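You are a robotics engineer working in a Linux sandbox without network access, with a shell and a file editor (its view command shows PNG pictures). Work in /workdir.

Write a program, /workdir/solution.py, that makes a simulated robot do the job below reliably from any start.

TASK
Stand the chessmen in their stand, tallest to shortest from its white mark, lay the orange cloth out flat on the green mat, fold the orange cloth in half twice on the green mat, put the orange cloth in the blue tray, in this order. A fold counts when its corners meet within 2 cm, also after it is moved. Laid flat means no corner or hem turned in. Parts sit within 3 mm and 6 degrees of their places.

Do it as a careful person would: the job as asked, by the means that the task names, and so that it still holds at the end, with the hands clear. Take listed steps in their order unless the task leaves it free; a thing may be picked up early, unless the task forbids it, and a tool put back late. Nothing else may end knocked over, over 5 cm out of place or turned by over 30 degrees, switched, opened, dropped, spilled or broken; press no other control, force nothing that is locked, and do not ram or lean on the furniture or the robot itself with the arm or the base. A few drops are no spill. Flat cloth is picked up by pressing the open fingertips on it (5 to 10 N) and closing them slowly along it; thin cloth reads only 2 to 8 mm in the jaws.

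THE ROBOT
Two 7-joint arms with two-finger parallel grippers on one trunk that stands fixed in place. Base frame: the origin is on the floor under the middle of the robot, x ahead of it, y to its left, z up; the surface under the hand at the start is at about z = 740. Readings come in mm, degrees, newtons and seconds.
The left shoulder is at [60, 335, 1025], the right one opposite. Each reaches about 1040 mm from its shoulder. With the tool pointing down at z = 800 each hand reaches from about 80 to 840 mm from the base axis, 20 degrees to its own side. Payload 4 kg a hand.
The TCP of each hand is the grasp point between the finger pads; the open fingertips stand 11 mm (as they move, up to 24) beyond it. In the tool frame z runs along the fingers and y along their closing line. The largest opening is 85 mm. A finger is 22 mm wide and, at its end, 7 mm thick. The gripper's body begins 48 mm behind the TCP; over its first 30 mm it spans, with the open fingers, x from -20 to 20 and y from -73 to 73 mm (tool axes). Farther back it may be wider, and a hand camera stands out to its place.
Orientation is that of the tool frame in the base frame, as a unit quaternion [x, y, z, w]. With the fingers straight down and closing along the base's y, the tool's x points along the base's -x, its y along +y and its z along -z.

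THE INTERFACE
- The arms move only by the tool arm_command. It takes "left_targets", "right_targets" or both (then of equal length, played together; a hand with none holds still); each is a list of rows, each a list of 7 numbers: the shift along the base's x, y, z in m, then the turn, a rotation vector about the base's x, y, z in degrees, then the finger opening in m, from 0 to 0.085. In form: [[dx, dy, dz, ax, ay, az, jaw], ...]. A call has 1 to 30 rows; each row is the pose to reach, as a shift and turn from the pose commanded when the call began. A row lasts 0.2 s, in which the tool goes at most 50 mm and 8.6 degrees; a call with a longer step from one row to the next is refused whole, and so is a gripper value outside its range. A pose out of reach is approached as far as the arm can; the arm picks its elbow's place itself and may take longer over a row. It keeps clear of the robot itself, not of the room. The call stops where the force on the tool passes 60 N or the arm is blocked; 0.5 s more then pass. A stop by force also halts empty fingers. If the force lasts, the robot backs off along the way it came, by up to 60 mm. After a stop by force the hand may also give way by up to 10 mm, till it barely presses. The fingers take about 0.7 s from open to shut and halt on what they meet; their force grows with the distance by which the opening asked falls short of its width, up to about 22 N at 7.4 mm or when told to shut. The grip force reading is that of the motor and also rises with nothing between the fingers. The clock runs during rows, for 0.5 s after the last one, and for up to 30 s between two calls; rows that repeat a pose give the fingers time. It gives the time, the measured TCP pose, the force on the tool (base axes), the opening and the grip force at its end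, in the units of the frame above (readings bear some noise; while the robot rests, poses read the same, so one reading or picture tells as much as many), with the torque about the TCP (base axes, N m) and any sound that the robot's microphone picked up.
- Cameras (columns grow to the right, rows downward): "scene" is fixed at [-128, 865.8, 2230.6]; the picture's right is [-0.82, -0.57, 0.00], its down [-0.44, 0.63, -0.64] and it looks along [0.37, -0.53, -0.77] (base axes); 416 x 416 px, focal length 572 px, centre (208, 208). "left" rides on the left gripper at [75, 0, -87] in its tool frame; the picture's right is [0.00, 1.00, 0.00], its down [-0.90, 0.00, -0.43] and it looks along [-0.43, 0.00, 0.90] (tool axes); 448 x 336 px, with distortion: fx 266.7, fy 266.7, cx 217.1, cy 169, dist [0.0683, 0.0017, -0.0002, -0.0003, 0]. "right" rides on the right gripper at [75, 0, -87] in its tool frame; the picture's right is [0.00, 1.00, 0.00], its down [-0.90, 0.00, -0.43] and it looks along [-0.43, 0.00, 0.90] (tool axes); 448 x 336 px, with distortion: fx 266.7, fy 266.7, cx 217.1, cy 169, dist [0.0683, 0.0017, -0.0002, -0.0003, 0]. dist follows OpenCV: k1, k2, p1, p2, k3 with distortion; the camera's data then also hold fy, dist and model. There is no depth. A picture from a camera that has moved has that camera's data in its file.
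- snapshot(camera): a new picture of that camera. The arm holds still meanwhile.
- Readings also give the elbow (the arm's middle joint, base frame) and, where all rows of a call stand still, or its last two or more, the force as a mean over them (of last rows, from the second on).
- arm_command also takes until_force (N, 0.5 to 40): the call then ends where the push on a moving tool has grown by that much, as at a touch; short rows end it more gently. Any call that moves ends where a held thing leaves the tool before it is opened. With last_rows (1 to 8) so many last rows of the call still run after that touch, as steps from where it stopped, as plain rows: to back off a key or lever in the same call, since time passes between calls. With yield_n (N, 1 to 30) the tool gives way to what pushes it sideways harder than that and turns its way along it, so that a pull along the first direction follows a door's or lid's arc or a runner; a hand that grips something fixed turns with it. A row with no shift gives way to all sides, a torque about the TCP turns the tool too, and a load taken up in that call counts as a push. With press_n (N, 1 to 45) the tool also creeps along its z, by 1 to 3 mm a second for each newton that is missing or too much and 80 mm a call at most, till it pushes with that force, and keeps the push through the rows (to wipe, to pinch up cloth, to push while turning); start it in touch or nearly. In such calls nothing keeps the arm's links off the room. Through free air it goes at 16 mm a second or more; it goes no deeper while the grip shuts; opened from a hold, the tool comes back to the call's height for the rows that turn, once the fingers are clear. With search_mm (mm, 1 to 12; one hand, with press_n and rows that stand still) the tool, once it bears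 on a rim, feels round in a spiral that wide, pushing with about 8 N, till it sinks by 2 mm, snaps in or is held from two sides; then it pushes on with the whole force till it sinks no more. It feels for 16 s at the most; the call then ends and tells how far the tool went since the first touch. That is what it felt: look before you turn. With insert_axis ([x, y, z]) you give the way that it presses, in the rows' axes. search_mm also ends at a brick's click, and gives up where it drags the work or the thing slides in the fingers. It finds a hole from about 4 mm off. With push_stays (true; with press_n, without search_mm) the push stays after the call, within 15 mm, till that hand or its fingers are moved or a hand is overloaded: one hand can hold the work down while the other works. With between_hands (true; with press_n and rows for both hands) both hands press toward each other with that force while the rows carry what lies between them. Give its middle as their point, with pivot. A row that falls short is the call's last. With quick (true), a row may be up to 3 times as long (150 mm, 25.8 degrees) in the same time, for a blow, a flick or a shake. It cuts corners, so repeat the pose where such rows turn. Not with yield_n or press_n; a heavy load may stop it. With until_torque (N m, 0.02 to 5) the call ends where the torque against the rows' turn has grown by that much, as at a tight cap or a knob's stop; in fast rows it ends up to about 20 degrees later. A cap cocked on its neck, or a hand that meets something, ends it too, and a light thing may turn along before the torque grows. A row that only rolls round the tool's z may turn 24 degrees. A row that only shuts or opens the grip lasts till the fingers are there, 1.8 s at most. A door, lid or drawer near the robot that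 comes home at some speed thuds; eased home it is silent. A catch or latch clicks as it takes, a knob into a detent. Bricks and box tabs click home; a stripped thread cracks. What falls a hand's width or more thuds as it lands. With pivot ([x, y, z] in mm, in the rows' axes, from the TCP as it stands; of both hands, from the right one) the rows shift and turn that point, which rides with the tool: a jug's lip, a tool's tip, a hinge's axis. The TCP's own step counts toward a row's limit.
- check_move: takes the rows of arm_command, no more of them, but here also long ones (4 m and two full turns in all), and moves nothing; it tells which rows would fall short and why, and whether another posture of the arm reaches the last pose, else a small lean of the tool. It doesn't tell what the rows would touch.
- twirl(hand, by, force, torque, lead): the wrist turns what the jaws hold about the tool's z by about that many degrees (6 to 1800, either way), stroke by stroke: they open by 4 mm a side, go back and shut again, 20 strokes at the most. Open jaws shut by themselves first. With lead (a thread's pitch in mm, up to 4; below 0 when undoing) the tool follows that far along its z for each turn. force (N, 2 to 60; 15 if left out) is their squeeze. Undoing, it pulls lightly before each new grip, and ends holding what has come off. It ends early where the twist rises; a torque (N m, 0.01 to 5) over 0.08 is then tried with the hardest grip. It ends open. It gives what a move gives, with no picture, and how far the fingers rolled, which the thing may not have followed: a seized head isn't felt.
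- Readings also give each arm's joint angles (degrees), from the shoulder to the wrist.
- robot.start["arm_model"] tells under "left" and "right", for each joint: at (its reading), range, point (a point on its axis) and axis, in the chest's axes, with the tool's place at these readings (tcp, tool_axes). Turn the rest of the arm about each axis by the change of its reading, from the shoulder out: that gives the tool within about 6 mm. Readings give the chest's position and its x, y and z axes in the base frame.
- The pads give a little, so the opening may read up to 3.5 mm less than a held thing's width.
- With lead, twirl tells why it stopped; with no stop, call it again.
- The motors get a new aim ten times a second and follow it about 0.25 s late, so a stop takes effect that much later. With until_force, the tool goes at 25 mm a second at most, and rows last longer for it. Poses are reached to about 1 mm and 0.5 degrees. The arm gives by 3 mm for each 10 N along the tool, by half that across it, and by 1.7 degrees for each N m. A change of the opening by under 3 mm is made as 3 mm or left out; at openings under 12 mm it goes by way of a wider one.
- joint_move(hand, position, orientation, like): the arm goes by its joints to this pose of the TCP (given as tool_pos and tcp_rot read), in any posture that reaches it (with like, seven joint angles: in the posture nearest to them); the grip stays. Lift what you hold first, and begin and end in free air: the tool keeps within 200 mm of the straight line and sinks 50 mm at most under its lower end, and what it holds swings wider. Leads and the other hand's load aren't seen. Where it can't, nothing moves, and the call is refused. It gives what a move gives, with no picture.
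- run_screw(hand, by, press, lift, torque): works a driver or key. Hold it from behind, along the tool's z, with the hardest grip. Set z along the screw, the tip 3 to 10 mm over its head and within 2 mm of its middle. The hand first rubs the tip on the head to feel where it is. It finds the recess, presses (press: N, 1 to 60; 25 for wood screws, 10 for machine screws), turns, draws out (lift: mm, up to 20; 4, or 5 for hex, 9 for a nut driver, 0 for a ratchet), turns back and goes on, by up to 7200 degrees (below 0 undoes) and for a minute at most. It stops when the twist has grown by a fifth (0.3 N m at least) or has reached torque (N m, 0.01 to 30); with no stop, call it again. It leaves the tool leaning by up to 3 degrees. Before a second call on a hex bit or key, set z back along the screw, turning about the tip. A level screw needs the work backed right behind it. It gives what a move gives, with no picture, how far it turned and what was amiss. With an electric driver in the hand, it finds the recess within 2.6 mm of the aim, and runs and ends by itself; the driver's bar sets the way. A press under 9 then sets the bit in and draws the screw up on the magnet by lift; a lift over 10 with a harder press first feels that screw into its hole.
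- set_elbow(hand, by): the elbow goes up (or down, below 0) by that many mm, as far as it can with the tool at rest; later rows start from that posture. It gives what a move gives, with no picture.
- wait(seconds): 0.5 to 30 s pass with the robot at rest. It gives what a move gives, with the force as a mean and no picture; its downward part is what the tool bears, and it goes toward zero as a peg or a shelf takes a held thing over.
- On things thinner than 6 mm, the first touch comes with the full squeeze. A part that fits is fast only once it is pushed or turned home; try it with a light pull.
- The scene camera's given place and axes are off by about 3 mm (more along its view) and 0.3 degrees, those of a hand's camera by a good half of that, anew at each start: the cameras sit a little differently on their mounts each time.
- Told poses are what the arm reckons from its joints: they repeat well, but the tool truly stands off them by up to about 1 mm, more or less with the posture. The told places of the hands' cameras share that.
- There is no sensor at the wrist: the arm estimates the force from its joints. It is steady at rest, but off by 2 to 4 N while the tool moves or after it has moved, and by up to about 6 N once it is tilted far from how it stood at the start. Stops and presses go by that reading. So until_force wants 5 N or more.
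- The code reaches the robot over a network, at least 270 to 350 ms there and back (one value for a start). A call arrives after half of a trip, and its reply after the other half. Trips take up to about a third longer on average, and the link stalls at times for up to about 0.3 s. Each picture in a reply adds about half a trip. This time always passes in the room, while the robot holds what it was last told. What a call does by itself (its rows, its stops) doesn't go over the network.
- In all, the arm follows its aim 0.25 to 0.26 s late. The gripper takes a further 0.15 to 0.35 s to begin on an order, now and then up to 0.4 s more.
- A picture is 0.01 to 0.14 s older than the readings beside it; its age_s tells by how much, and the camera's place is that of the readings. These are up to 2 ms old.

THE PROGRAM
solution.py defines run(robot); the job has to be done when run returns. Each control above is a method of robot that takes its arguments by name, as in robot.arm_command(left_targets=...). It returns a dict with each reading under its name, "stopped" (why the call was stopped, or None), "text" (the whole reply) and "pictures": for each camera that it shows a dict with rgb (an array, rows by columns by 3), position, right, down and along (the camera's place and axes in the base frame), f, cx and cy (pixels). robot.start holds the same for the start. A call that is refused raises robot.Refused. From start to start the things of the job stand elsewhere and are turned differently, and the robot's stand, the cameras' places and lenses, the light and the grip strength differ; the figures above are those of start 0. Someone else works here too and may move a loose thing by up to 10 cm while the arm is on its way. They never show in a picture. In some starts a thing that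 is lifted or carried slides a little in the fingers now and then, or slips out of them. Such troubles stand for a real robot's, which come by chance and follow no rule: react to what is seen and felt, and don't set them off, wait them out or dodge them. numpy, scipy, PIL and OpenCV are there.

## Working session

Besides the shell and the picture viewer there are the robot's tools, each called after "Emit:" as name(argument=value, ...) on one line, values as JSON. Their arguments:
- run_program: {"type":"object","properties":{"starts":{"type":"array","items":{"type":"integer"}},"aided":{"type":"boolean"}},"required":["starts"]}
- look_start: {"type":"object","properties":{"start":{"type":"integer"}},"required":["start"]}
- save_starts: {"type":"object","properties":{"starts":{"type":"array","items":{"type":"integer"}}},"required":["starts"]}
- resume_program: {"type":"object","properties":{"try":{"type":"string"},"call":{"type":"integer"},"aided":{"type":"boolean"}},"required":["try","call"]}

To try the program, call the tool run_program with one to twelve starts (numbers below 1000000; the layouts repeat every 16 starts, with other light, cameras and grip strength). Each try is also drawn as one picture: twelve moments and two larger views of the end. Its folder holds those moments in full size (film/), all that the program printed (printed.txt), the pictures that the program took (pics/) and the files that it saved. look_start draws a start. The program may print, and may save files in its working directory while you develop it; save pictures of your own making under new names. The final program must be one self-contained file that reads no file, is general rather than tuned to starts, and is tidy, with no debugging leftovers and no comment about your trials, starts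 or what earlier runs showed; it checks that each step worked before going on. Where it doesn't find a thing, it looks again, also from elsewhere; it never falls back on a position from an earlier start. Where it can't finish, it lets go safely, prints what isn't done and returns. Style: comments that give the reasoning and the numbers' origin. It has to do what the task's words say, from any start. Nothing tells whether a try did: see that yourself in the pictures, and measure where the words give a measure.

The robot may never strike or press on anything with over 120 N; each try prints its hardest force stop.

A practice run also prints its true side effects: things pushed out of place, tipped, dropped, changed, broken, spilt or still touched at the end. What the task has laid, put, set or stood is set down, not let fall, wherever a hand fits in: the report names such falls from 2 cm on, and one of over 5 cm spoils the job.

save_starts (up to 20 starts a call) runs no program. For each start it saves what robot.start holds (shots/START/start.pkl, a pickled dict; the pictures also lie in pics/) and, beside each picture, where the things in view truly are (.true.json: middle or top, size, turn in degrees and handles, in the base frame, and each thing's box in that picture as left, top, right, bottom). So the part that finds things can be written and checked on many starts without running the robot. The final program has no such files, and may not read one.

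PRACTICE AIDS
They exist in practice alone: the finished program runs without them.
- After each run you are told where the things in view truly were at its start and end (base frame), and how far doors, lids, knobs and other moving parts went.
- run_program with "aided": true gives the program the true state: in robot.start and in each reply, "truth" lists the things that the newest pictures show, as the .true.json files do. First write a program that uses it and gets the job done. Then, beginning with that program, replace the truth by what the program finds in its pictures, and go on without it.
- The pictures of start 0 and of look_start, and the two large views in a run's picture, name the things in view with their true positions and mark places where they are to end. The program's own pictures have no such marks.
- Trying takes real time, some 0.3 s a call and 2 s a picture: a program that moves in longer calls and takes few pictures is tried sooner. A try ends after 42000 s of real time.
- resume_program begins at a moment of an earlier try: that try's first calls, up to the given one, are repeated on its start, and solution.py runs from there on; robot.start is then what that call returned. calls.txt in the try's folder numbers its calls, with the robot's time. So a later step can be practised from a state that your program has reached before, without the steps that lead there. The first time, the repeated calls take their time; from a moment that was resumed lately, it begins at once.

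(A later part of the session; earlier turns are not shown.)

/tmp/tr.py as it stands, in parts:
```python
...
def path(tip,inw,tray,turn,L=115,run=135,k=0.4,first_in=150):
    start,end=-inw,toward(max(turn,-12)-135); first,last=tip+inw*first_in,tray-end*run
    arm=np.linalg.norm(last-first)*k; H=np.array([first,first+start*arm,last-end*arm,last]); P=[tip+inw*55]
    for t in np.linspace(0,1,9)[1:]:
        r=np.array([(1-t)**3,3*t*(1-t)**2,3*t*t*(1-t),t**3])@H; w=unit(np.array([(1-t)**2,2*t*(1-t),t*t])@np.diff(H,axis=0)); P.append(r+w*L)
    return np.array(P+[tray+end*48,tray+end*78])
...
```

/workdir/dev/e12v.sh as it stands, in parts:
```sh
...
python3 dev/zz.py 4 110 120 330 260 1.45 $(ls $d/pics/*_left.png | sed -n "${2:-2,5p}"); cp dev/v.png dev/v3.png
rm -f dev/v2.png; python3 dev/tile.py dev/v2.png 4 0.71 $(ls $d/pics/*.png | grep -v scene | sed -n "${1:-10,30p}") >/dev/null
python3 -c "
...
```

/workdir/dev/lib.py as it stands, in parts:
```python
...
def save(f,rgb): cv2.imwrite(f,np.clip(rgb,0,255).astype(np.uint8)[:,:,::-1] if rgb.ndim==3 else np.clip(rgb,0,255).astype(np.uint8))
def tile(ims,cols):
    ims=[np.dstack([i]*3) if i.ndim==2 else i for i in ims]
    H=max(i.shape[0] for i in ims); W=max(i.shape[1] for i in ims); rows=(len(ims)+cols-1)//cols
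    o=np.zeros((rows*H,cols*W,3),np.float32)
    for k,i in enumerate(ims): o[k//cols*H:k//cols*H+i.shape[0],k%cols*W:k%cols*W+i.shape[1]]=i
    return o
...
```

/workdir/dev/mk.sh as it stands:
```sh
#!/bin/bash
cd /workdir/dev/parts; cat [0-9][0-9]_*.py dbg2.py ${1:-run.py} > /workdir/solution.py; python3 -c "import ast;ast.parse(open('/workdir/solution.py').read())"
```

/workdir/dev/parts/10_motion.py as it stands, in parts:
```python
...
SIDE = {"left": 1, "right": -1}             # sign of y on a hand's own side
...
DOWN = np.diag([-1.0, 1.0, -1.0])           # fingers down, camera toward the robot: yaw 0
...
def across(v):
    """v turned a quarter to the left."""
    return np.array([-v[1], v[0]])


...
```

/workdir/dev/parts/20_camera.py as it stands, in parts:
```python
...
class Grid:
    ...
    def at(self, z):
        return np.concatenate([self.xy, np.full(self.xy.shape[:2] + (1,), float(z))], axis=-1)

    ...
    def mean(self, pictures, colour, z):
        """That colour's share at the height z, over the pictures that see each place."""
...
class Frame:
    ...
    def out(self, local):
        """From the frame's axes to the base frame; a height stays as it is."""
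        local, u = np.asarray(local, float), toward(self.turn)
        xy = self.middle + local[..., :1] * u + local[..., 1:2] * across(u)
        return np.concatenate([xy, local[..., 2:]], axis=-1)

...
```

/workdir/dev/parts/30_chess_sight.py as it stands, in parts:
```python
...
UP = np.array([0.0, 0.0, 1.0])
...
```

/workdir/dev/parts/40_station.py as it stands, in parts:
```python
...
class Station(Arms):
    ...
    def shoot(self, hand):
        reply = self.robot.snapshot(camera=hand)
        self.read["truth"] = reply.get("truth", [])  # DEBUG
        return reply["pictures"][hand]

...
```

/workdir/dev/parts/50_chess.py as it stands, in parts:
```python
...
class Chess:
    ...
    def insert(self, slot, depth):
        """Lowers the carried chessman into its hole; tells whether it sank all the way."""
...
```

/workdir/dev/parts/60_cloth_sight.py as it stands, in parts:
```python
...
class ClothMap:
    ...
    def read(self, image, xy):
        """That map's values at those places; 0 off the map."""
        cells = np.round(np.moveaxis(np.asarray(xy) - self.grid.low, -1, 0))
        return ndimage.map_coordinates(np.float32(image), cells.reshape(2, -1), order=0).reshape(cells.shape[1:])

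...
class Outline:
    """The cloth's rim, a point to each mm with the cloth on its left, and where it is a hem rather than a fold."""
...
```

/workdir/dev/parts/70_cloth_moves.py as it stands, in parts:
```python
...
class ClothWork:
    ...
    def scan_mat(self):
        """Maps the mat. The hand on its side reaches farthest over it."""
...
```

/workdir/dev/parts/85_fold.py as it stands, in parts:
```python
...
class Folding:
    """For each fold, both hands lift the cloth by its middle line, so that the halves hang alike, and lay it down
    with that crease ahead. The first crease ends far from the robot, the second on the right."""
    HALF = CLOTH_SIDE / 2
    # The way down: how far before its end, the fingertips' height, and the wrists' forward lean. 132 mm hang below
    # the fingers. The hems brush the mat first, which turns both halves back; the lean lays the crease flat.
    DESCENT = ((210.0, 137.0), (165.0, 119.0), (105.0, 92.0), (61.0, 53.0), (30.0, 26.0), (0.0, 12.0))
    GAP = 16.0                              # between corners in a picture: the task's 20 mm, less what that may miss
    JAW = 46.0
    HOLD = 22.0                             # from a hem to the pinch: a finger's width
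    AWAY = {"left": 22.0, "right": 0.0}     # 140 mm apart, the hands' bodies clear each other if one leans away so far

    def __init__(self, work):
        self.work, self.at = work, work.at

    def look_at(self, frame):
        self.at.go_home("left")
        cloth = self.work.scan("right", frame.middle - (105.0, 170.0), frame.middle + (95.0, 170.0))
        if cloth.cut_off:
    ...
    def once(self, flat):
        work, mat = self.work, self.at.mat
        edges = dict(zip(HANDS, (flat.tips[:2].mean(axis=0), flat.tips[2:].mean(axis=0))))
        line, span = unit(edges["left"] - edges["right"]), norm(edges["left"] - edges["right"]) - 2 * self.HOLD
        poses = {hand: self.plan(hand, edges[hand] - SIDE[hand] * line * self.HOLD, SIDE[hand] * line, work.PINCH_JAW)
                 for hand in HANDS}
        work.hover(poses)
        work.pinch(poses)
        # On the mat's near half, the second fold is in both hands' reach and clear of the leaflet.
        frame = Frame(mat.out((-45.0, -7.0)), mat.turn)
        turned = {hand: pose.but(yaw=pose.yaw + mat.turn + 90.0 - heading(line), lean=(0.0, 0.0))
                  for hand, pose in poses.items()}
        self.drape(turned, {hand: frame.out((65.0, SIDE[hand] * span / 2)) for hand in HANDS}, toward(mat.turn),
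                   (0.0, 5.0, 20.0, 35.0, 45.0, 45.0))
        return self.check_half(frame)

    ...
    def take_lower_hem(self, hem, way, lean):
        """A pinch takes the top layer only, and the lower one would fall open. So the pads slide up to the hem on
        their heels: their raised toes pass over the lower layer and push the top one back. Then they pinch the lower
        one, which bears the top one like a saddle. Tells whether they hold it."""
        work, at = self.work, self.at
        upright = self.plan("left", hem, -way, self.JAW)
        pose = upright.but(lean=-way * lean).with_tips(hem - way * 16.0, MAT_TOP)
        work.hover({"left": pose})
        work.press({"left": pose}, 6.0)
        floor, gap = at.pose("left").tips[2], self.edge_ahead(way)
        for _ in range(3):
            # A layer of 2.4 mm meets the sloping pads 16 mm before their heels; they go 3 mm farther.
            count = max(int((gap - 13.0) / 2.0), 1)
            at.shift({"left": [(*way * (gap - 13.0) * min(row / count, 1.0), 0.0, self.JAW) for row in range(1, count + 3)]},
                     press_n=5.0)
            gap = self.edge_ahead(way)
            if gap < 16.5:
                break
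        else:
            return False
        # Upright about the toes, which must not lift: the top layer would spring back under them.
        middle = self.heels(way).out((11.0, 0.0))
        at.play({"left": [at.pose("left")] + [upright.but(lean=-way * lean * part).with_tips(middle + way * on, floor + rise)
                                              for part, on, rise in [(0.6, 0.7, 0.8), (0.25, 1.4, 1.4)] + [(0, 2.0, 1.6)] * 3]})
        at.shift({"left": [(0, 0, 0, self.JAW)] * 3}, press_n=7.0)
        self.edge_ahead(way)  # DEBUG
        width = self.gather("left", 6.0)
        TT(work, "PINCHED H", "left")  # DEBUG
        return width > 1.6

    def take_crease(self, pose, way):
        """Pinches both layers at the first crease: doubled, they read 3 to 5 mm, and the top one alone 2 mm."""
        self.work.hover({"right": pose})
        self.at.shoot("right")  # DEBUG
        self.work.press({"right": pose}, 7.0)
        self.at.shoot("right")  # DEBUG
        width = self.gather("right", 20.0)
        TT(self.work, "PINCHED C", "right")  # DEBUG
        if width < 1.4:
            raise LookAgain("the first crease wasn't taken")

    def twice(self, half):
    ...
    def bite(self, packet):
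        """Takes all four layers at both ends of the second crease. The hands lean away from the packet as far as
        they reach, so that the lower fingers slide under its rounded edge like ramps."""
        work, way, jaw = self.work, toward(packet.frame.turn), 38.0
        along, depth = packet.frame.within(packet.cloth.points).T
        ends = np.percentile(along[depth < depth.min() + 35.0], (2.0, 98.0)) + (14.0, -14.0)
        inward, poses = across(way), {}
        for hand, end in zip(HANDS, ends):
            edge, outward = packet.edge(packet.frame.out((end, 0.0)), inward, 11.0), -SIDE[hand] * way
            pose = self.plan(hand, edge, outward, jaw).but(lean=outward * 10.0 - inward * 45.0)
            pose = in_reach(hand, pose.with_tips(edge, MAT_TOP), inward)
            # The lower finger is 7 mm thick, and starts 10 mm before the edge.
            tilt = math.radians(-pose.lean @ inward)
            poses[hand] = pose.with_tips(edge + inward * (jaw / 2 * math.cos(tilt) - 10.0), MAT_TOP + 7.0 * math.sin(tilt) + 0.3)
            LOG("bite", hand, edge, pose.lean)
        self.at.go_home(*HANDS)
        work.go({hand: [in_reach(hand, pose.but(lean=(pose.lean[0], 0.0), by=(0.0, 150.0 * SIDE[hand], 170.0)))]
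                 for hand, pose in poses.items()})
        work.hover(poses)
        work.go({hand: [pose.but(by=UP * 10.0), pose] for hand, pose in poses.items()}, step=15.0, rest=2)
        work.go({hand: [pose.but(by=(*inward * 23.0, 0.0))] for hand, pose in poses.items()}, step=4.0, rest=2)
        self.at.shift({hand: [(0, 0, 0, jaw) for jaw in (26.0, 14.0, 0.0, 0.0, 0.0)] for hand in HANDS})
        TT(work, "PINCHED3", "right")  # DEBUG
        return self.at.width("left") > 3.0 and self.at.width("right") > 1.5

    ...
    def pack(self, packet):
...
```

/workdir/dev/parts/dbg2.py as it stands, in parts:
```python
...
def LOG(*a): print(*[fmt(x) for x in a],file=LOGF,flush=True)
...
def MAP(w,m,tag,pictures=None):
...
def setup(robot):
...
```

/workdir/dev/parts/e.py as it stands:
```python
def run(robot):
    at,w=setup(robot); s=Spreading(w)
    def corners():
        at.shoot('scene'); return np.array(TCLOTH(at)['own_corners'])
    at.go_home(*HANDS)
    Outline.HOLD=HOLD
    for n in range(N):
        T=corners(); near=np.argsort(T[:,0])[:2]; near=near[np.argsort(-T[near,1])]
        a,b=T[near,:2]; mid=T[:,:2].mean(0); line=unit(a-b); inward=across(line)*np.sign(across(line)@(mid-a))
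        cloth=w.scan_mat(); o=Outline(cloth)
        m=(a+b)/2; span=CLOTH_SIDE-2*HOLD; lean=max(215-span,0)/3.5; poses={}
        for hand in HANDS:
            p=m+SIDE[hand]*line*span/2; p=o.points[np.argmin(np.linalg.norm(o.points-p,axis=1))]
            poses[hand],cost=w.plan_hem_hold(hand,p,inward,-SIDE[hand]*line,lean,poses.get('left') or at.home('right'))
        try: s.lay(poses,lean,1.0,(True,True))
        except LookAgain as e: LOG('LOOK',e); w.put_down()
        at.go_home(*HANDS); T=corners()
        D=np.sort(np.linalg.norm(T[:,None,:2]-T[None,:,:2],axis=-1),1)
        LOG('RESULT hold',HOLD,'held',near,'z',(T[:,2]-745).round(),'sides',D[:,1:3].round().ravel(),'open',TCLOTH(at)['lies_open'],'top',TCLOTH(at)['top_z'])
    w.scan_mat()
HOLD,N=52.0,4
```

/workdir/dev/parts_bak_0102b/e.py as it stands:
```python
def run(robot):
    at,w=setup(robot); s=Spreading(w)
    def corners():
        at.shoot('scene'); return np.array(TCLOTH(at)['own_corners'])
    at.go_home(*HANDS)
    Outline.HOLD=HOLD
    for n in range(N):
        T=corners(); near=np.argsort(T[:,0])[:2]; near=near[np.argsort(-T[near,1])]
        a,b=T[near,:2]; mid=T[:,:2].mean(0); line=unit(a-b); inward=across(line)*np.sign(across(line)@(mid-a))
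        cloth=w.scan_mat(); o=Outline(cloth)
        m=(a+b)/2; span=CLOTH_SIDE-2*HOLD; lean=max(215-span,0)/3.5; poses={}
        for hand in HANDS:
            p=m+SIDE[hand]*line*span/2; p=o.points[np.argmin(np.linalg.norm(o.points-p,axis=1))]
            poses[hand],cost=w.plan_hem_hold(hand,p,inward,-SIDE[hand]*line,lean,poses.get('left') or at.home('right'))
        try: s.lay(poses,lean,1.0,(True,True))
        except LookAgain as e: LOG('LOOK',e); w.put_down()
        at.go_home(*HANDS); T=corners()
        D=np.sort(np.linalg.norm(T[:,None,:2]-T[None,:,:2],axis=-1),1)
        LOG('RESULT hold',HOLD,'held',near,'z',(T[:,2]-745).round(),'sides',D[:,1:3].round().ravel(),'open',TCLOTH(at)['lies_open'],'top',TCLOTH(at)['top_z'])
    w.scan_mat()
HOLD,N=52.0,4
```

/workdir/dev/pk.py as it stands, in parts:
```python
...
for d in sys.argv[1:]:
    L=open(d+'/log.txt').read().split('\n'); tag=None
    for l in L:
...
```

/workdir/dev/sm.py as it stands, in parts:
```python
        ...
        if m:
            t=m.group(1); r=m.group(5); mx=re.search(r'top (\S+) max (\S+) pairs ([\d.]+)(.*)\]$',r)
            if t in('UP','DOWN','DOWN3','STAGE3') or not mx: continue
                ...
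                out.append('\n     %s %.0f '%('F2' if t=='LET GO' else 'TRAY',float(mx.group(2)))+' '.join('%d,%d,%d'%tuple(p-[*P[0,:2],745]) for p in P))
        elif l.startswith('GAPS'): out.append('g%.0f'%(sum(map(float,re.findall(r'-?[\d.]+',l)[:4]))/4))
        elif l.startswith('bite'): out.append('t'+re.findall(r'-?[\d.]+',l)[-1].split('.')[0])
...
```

View /workdir/dev/v.png

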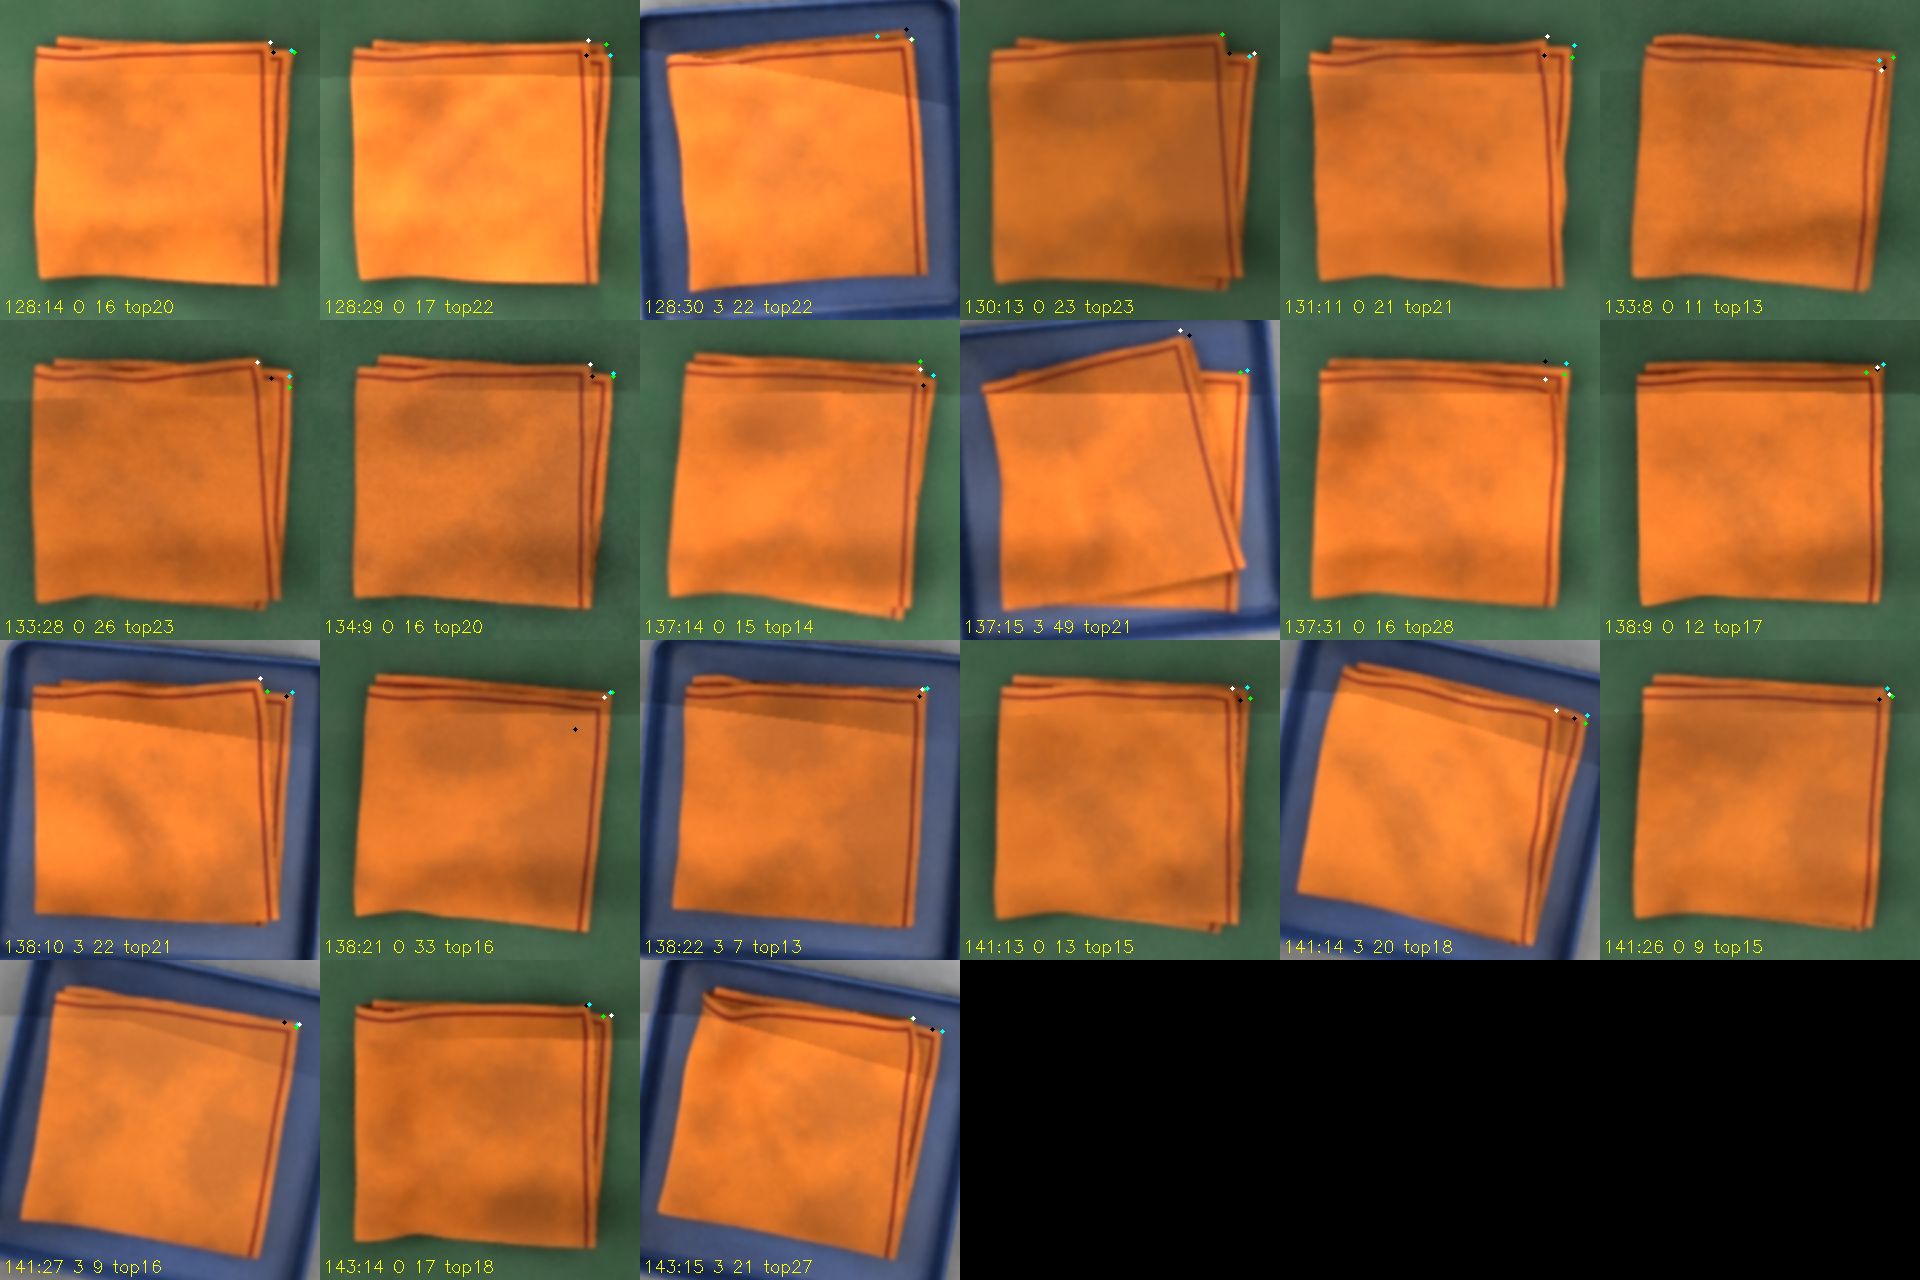

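```bash
cd /workdir && cat > dev/ph.py <<'EOF'
import sys,re,numpy as np
# ph.py rundirs : fold 2 by phases; corners as L1 (top) L2 L3 L4 (bottom), relative to the inner pair's mean
def C(l):
    return np.array(re.findall(r'-?\d+',l[l.index('[[['):l.index(' top')]),float).reshape(4,3)
for d in sys.argv[1:]:
    L=open(d+'/log.txt').read().split('\n'); order=None; out=[]; g=[]; stage=0
    for l in L:
        if l.startswith('MAP') and ' scan ' in l and '| [[[' in l: last=np.array(re.findall(r'-?\d+',l.split('| ')[-1])[:12],float).reshape(4,3)
        if l.startswith('FLAT'):
            order=[np.argmax(last@[a,b,0]) for a,b in((-1,1),(1,1),(1,-1),(-1,-1))]; stage=0; g=[]; out.append('\n  odd%d'%(order[0]%2))
        if l.startswith('HALF') and order is None:
            T=C(l); o=np.argsort(-T[:,1]); a,b=o[:2],o[2:]; a=a[np.argsort(-T[a,2])]; b=b[np.argsort(T[b,2])]; order=[*a,*b]
        if l.startswith('GAPS'): g.append('%.0f'%np.mean([float(x) for x in re.findall(r'-?[\d.]+',l)[:4]]))
        m=re.match(r'(UP|DOWN3|DOWN|LET GO3|LET GO|PINCHED H|PINCHED C|PINCHED3|STAGE3) c\d+ (\S+) (\S+) ',l)
        if not m or order is None or '[[[' not in l: continue
        t=m.group(1); T=C(l)[order]; top=float(re.search(r'top (\S+)',l).group(1))-745
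        if t=='PINCHED H': stage=1; out.append('g%s H%.1f dy%+.0f%+.0f'%(','.join(g),float(m.group(2)),T[0,1]-T[1,1],T[2,1]-T[3,1]))
        elif not stage: continue
        elif t=='PINCHED C': out.append('C%.1f'%float(m.group(3)))
        elif t=='UP': out.append('UP dz '+' '.join('%.0f'%v for v in T[:,2]-T[1:3,2].mean()))
        elif t in('DOWN','LET GO','PINCHED3','STAGE3','DOWN3','LET GO3'):
            R=T[:,:2]-T[1:3,:2].mean(0); out.append('%s %d,%d %d,%d%s'%({'DOWN':'D','LET GO':'G','PINCHED3':'B%.1f/%.1f'%(float(m.group(2)),float(m.group(3))),'STAGE3':'S','DOWN3':'D3','LET GO3':'G3'}[t],*R[0],*R[3],' t%.0f'%top if 'GO' in t else ''))
    print(d[5:],' | '.join(out))
EOF
python3 dev/ph.py runs/116_* runs/125_*
```

```text
116_start111 
  odd1 | g30,18,13,12 H2.4 dy+3-3 | C2.8 | UP dz 30 2 -2 18 | D -13,-19 -2,-19 | G -12,-18 -2,-19 t20 | 
  odd1 | g27,16,15 H2.0 dy-11+9 | C3.2 | UP dz 9 -2 2 1 | D 1,-4 5,-6 | G 1,-6 5,-6 t17 | B12.8/3.6 -1,-8 5,-6 | S 0,-17 3,-8 | D3 2,-7 -4,-13 | G3 4,-5 -3,-14 t18
116_start112 
  odd0 | g25,15,14 H1.9 dy+0+3 | C5.1 | UP dz 4 -1 1 4 | D 3,-1 6,-4 | G 2,-3 6,-4 t15 | B6.7/4.8 2,-2 5,-5 | S 2,0 7,-4 | D3 2,1 0,-7 | G3 2,0 0,-7 t17
116_start113 
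  odd0 | g30,16,15 H2.3 dy+17-4 | C6.5 | UP dz -2 6 -6 -2 | D -7,9 -1,3 | G -8,7 -1,3 t21 | B12.9/4.2 -12,-1 -1,3 | S -19,-12 -2,2 | D3 -19,-14 -6,0 | G3 -20,-12 -6,0 t24
116_start115 
  odd1 | g28,15,15 H2.1 dy-3+6 | C2.9 | UP dz 4 -4 4 2 | D 6,-3 10,-5 | G 5,-4 9,-5 t19 | B6.0/3.1 2,-5 9,-5 | S 2,-3 10,-5 | D3 2,-8 5,-5 | G3 2,-4 5,-5 t18
116_start116 
  odd0 | g29,16,14 H2.4 dy+5-7 | C2.0 | UP dz 1 3 -3 9 | D 0,0 28,-24 | G -1,-1 28,-24 t27 | B7.6/7.6 0,0 25,-26 | S -1,-2 30,-21 | D3 -1,-3 5,-7 | G3 0,0 5,-8 t17
116_start117 
  odd1 | g28,14,14 H3.9 dy+0+2 | C5.2 | UP dz 22 0 0 12 | D -5,-11 1,-10 | G -4,-9 1,-10 t18 | B11.2/5.2 -5,-13 1,-9 | S -3,-16 4,-9 | D3 1,-10 2,-10 | G3 1,-9 2,-10 t16
116_start118 
  odd0 | g28,16,15 H3.9 dy+0-2 | C4.4 | UP dz 4 2 -2 2 | D 12,0 12,0 | G 11,0 12,0 t27 | 
  odd1 | g27,15,14 H2.1 dy+0+4 | C5.2 | UP dz 1 -5 5 0 | D 0,0 4,-4 | G -1,-1 4,-4 t16 | B12.5/3.9 -2,-3 4,-5 | S -6,-9 4,-6 | D3 -9,-12 1,-5 | G3 -9,-10 1,-5 t14
116_start120 
  odd1 | g25,15,14 H2.4 dy-2+4 | C5.5 | UP dz 4 -2 2 4 | D 8,4 -2,-10 | G 8,3 -2,-10 t18 | B7.9/3.5 7,2 -1,-9 | S 5,-4 0,-8 | D3 4,-5 1,-6 | G3 4,-3 1,-6 t14
116_start121 
116_start122 
  odd0 | g29,15,14 H2.4 dy+0-1 | C5.9 | UP dz 4 0 -0 10 | D 5,2 8,-5 | G 3,0 8,-5 t21 | B8.4/4.4 -2,-4 6,-6 | S 0,-2 6,-7 | D3 0,0 2,-4 | G3 1,0 2,-4 t15
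116_start124 
  odd1 | g25,14,15 H2.1 dy-5+7 | C4.5 | UP dz 7 -2 2 5 | D 3,-1 0,-19 | G 1,-4 0,-19 t20 | B3.9/3.3 2,-4 0,-20 | S 0,-3 0,-18 | D3 0,-2 -1,-12 | G3 0,-2 -1,-13 t19
116_start125 
  odd0 | g28,13,13 H2.1 dy+4-4 | C2.7 | UP dz 1 4 -4 -1 | D 4,2 8,-8 | G 4,0 7,-8 t19 | 
  odd1 | g26,13,13 H2.1 dy-6+4 | C2.4 | UP dz 17 -1 1 10 | D 11,-4 4,-15 | G 11,-6 4,-14 t22 | B3.9/3.3 10,-4 4,-15 | S 5,-3 2,-14 | D3 8,-4 -3,-16 | G3 7,-3 -4,-17 t20
125_start128 
  odd0 | g31,15,16 H2.5 dy+3-1 | C3.1 | UP dz 16 0 -0 18 | D -5,-14 1,-12 | G -5,-14 0,-12 t20 | B0.0/2.5 -3,-9 0,-12 | 
  odd0 | g29,16,16 H2.8 dy+1+0 | C4.7 | UP dz 17 3 -3 20 | D -5,-12 4,-13 | G -5,-12 3,-13 t22 | B4.7/3.1 -4,-9 3,-14 | S -3,-8 5,-14 | D3 3,0 1,-20 | G3 3,1 1,-20 t22
125_start129 
  odd1 | g28,15,15 H2.5 dy-6+3 | C2.9 | UP dz 10 -2 2 6 | D 1,-11 1,-10 | G 0,-11 0,-10 t13 | B12.7/3.6 0,-12 0,-10 | S 2,-16 3,-9 | D3 2,-15 2,-11 | G3 2,-13 2,-12 t18
125_start130 
  odd0 | g29,14,12 H2.4 dy-2+0 | C4.8 | UP dz 18 1 -1 22 | D -13,-19 -1,-15 | G -13,-18 -1,-14 t23
125_start131 
  odd1 | g25,14,14 H2.4 dy-4+3 | C2.8 | UP dz 28 -2 2 16 | D -9,-17 3,-18 | G -9,-16 2,-18 t21
125_start132 
  odd0 | g33,15,14 H1.9 dy+5-6 | C4.0 | UP dz 14 2 -2 18 | D -3,-6 7,-11 | G -3,-7 7,-12 t13 | B4.8/3.5 -2,-4 7,-12 | S -2,-2 10,-10 | D3 -1,0 8,-13 | G3 -1,0 8,-14 t19
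125_start133 
  odd0 | g28,15,15 H2.3 dy+5+3 | C3.2 | UP dz 3 4 -4 -1 | D 8,-2 5,-1 | G 7,-3 5,-1 t13 | 
  odd1 | g28,14,13 H2.3 dy+1+1 | C4.9 | UP dz 17 -6 6 6 | D -12,-22 -3,-11 | G -12,-20 -2,-11 t23
125_start134 
  odd0 | g30,16,16 H1.9 dy+3-5 | C3.8 | UP dz 14 0 -0 20 | D -7,-13 1,-12 | G -7,-14 1,-13 t20 | B0.0/3.2 -6,-13 1,-9
125_start135 
  odd0 | g25,14,14 H2.0 dy+3-2 | C2.7 | UP dz 10 0 -0 8 | D -4,-9 -1,-13 | G -5,-9 -1,-12 t16 | B4.4/3.6 -7,-8 0,-12 | S -5,-5 2,-10 | D3 -4,-1 0,-10 | G3 -4,0 0,-10 t17
125_start137 
  odd0 | g21,14,13 H2.1 dy+2-6 | C2.4 | UP dz 2 3 -3 10 | D 1,-4 11,-1 | G 0,-4 10,-2 t14 | B6.3/3.6 -5,-5 12,3 | S -8,-10 13,11 | D3 -14,-24 12,14 | G3 -14,-24 12,14 t21 | 
  odd1 | g22,12,12 H2.1 dy-12+4 | C4.8 | UP dz 11 -1 1 2 | D 6,-12 -4,-12 | G 6,-12 -4,-12 t28 | B6.9/3.3 5,-12 -4,-15 | S 7,-7 0,-12 | D3 8,-15 0,-9 | G3 8,-15 0,-9 t29
125_start138 
  odd1 | g26,15,15 H2.0 dy-4+4 | C2.8 | UP dz 2 -2 2 0 | D 3,0 3,-8 | G 0,-2 3,-9 t17 | B11.2/3.2 -2,-6 3,-9 | S -4,-9 3,-9 | D3 -6,-16 -2,-13 | G3 -10,-18 -2,-14 t21 | 
  odd0 | g26,15,15 H2.0 dy-1-6 | C4.4 | UP dz 4 1 -1 11 | D 4,-4 24,-22 | G 3,-4 23,-22 t16 | B6.8/4.4 0,-7 23,-23 | S 0,-3 23,-23 | D3 0,-3 3,-5 | G3 0,-2 4,-4 t13
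125_start141 
  odd1 | g26,14,14 H2.4 dy-8+5 | C5.1 | UP dz 8 -2 2 -1 | D -2,-10 4,-5 | G -2,-10 4,-5 t15 | B14.1/3.6 -2,-10 4,-5 | S -3,-16 3,-6 | D3 -5,-18 0,-7 | G3 -5,-18 0,-7 t18 | 
  odd0 | g25,14,14 H2.4 dy+2+0 | C5.7 | UP dz -0 2 -2 2 | D 2,0 5,-6 | G 1,0 4,-6 t15 | B5.1/4.5 -4,-4 5,-7 | S -3,0 4,-8 | D3 -2,1 -2,-7 | G3 -1,1 -2,-7 t16
125_start143 
  odd1 | g25,14,14 H2.5 dy+3+2 | C4.8 | UP dz 18 -4 4 10 | D -7,-12 -6,-14 | G -7,-11 -6,-13 t18 | B5.9/3.6 -10,-22 -6,-14 | S -11,-23 -5,-12 | D3 -7,-16 -6,-14 | G3 -7,-15 -7,-16 t27
```

```bash
cd /workdir && cat > dev/at.py <<'EOF'
import sys,re,glob,os; sys.path.insert(0,'/workdir/dev')
from lib import *
# at.py TAG[,TAG] nth cols scale rundirs : the pictures taken with those log lines
tags=sys.argv[1].split(','); nth=[int(x) for x in sys.argv[2].split(',')]; ims=[]
for d in sys.argv[5:]:
    calls=[l.split() for l in open(d+'/calls.txt')]; snaps=[float(c[1]) for c in calls if c[3]=='snapshot']
    pics=sorted(glob.glob(d+'/pics/*.png')); pics=[p for p in pics if not os.path.basename(p).startswith('000')]
    pics=pics[-len(snaps):] if len(pics)>len(snaps) else pics; snaps=snaps[-len(pics):]
    for tag,n in zip(tags,nth):
        l=[l for l in open(d+'/log.txt') if l.startswith(tag+' c')][n]; t=int(re.search(r' c(\d+)',l).group(1))
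        k=int(np.argmin(abs(np.array(snaps)-t-0.3))); im=cv2.imread(pics[k])[...,::-1].astype(np.float32)*1.3
        im=np.ascontiguousarray(cv2.resize(im,None,fx=float(sys.argv[4]),fy=float(sys.argv[4]),interpolation=cv2.INTER_CUBIC)); cv2.putText(im,d[-3:]+' '+tag,(3,15),0,0.55,(255,255,0),1); ims.append(im)
save('dev/v.png',tile(ims,int(sys.argv[3])))
EOF
ls runs/125_start128/pics | head -5; python3 dev/at.py "PINCHED H,PINCHED C,UP" 0,0,1 3 1.2 runs/125_start1{28,31,33,38}
```

```text
000_left.json
000_left.png
000_right.json
000_right.png
000_scene.json
```

View /workdir/dev/v.png

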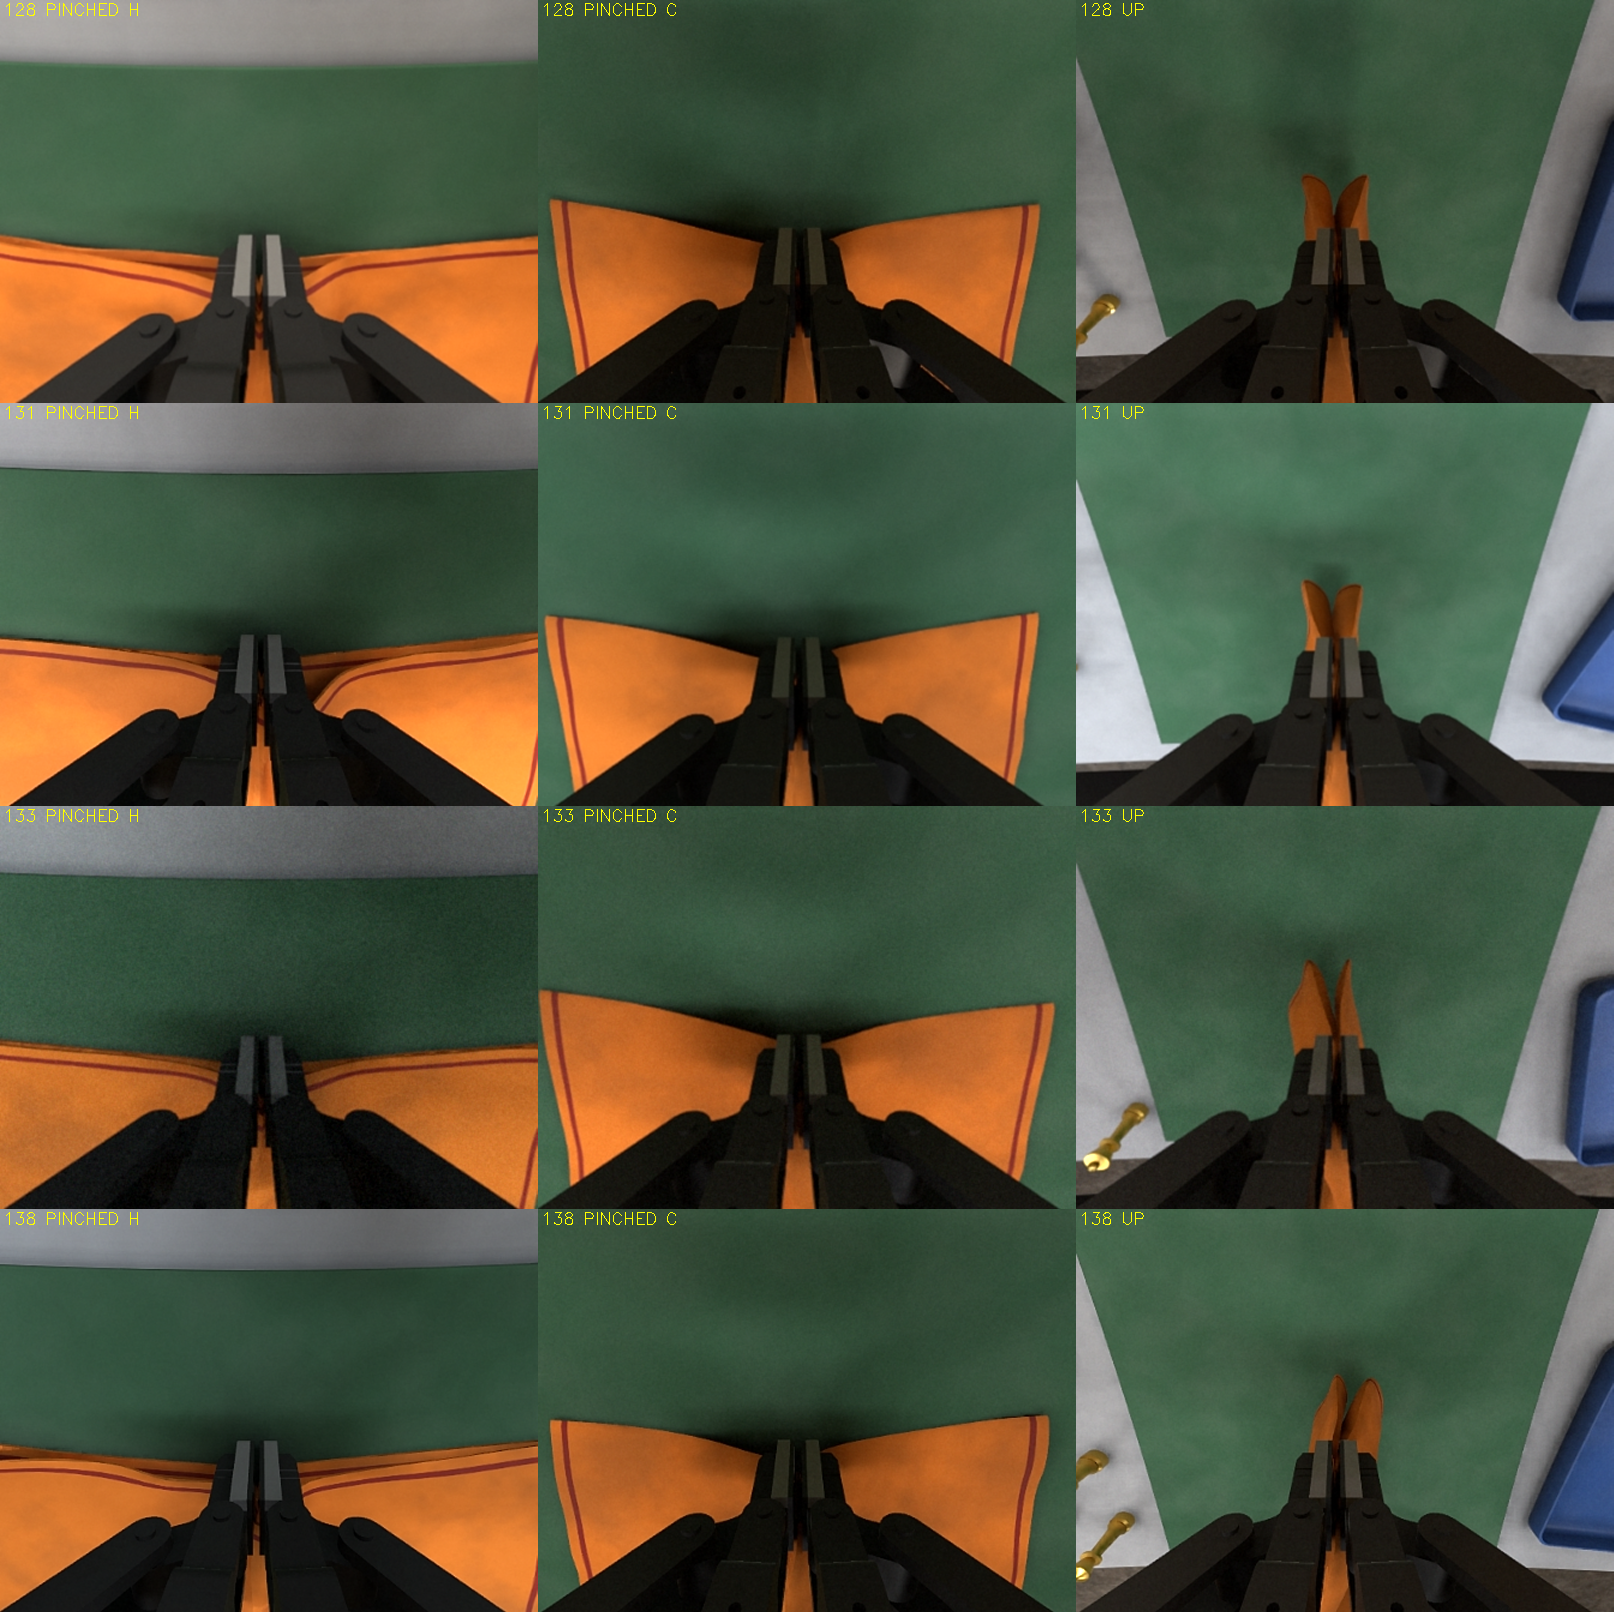

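```bash
cd /workdir && python3 dev/ph.py runs/10[0-9]_* runs/11[0-5]_* 2>&1 | tr -d '\n' | sed 's/\(1[01][0-9]_start\)/\n\1/g' | grep "UP" | cut -c1-150; ls -d dev/parts_bak*; for b in dev/parts_bak*; do echo $b; diff $b/85_fold.py dev/parts/85_fold.py | head -0; done; ls runs/112_start102 | head -20
```

```text
110_start58 g29,16,16 H2.4 dy+1-2 | C2.9 | UP dz -2 -0 0 2 | D 12,9 -1,-9 | G 9,4 -1,-10 t19 | B8.8/5.5 2,-1 -2,-11 | S 2,0 -2,-13 | D3 4,2 -1,-8 | G3
111_start58 g29,15,15 H2.4 dy+2-1 | C1.9 | UP dz 2 -4 4 4 | D 19,6 -6,-10 | G 11,0 -6,-10 t18
112_start102   odd0 | g30,14,14 H2.8 dy+3-4 | C4.3 | UP dz -1 1 -1 5 | D 6,7 -4,-8 | G 4,4 -4,-8 t18 | B6.8/4.0 -3,-4 -4,-8 | S -2,-1 -5,-8 | D3 -2,-1
112_start103   odd1 | g26,14,14 H2.4 dy-3+3 | C1.8 | UP dz 28 -2 2 14 | D -8,-15 -5,-18 | G -8,-15 -5,-19 t27 | B5.2/2.1 -12,-20 -2,-16
112_start106   odd0 | g25,14,13 H2.7 dy+1-1 | C3.9 | UP dz -2 2 -2 2 | D 7,8 -4,-9 | G 4,5 -5,-9 t18 | B7.4/3.9 -3,-2 -4,-10 | S -3,-1 -4,-9 | D3 -2,-
112_start107   odd0 | g28,13,14 H3.2 dy+3-8 | C1.9 | UP dz 4 6 -6 2 | D -16,2 -5,-16 | G -12,-1 8,-14 t19 | B6.4/2.9 -10,0 8,-15
112_start109   odd0 | g24,12,12 H0.9 dy+9-5 | g24,12,12,28,15,12 H2.7 dy+8-19 | C2.1 | UP dz 21 27 -27 0 | D -8,-16 0,-15 | G -8,-16 0,-15 t28
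112_start110   odd1 | g24,15,13 H2.0 dy+1+2 | C2.9 | UP dz -0 -0 0 -0 | D 7,7 -4,-10 | G 3,1 -5,-11 t19 | B6.7/2.9 2,1 -5,-11
112_start96   odd0 | g28,14,14 H2.0 dy-2+4 | C4.4 | UP dz 16 -2 2 -0 | D 1,-3 -3,-7 | G 2,-3 -2,-7 t15 | B4.8/3.6 -3,-6 -3,-8 | S -1,-1 -1,-8 | D3 -1,
112_start97   odd0 | g28,16,15 H2.8 dy+6-5 | C4.8 | UP dz 2 2 -2 4 | D 7,5 -3,-11 | G 4,2 -3,-11 t18 | B6.0/4.4 -3,-7 -3,-12 | S -2,-6 0,-10 | D3 2,3 
112_start98   odd0 | g24,13,12 H2.3 dy+3+1 | C2.9 | UP dz -2 0 0 -1 | D 8,5 -3,-13 | G 6,3 -4,-12 t19 | B5.2/4.4 7,5 -4,-14 | S 4,8 -2,-14 | D3 2,4 -2
112_start99   odd0 | g27,14,14 H2.6 dy-3+2 | C3.3 | UP dz 0 0 -0 -0 | D 13,6 -5,-12 | G 10,3 -4,-12 t19 | B6.3/4.3 10,4 -4,-12 | S 8,3 -7,-11 | D3 5,1
115_start58 g27,16,16 H1.9 dy+2-2 | C6.0 | UP dz 0 0 0 0 | D 2,0 -1,-9 | G 1,-3 -2,-9 t14 | B6.0/4.0 1,0 -2,-11 | S 1,0 0,-11 | D3 0,1 -4,-15 | G3 0,1
dev/parts_bak_0102b
dev/parts_bak_020541
dev/parts_bak_0102b
dev/parts_bak_020541
calls.txt
film
film.png
log.txt
map_001_scan.jpg
map_001_scan.pkl
map_002_close.jpg
map_003_scan.jpg
map_003_scan.pkl
map_004_scan.jpg
map_004_scan.pkl
map_005_scan.jpg
map_005_scan.pkl
map_006_scan.jpg
map_006_scan.pkl
map_007_scan.jpg
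map_007_scan.pkl
map_008_scan.jpg
map_008_scan.pkl
map_009_scan.jpg
```

```bash
cd /workdir && cat > dev/callat.sh <<'EOF'
#!/bin/bash
# callat.sh rundir TAG [n]: the call at which the nth log line with that tag (FLAT or F1 map) happened
d=runs/$1; n=${2:-1}
t=$(grep "^FLAT" $d/log.txt | sed -n ${n}p | awk '{print $2}')
awk -v t=$t '$2<=t+0.01{c=$1} END{print "flat",c}' $d/calls.txt
t=$(awk -v n=$n '/^FLAT/{k++} k==n && /^MAP/{print $4; exit}' $d/log.txt | tr -d t)
awk -v t=$t '$2<=t+0.6{c=$1} END{print "half",c}' $d/calls.txt
EOF
chmod +x dev/callat.sh; for s in 128 130 131 134 143; do echo $s $(dev/callat.sh 125_start$s); done
python3 - <<'EOF'
p='dev/parts/85_fold.py'; s=open(p).read()
s=s.replace("""edges[hand] - SIDE[hand] * line * self.HOLD, SIDE""","""edges[hand] - SIDE[hand] * line * self.HOLD + across(line) * self.OFF, SIDE""")
s=s.replace("    JAW = 46.0\n","    JAW = 46.0\n    OFF = 0.0\n")
open(p,'w').write(s)
EOF
cat > dev/parts/r2.py <<'EOF'
def run(robot):
    at,w=setup(robot); f=Folding(w)
    flat=Outline(w.scan_mat()); LOG('FLAT',at.read['clock'])
    try: f.pack(f.twice(f.once(flat))); print('DONE')
    except LookAgain as why: print(why); LOG('FAILED',why)
Folding.GAP=30.0
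EOF
(cat dev/parts/r2.py; echo "Folding.OFF=4.0") > dev/parts/e.py; bash dev/mk.sh e.py
cat > dev/f3.sh <<'EOF'
#!/bin/bash
cd /workdir; d=$(ls -d runs/* | tail -${1:-1}); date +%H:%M
for x in $d; do python3 dev/sm.py $x | grep -o "F1 [-0-9, ]*\|FAILED.*\|F2 [0-9]*\|TRAY [0-9]\+" | tr '\n' ' '; python3 dev/ph.py $x | tr -d '\n'; echo; done
EOF
```

```text
128 flat 161 half 182
130 flat 210 half 232
131 flat 167 half 189
134 flat 125 half 146
143 flat 219 half 240
```

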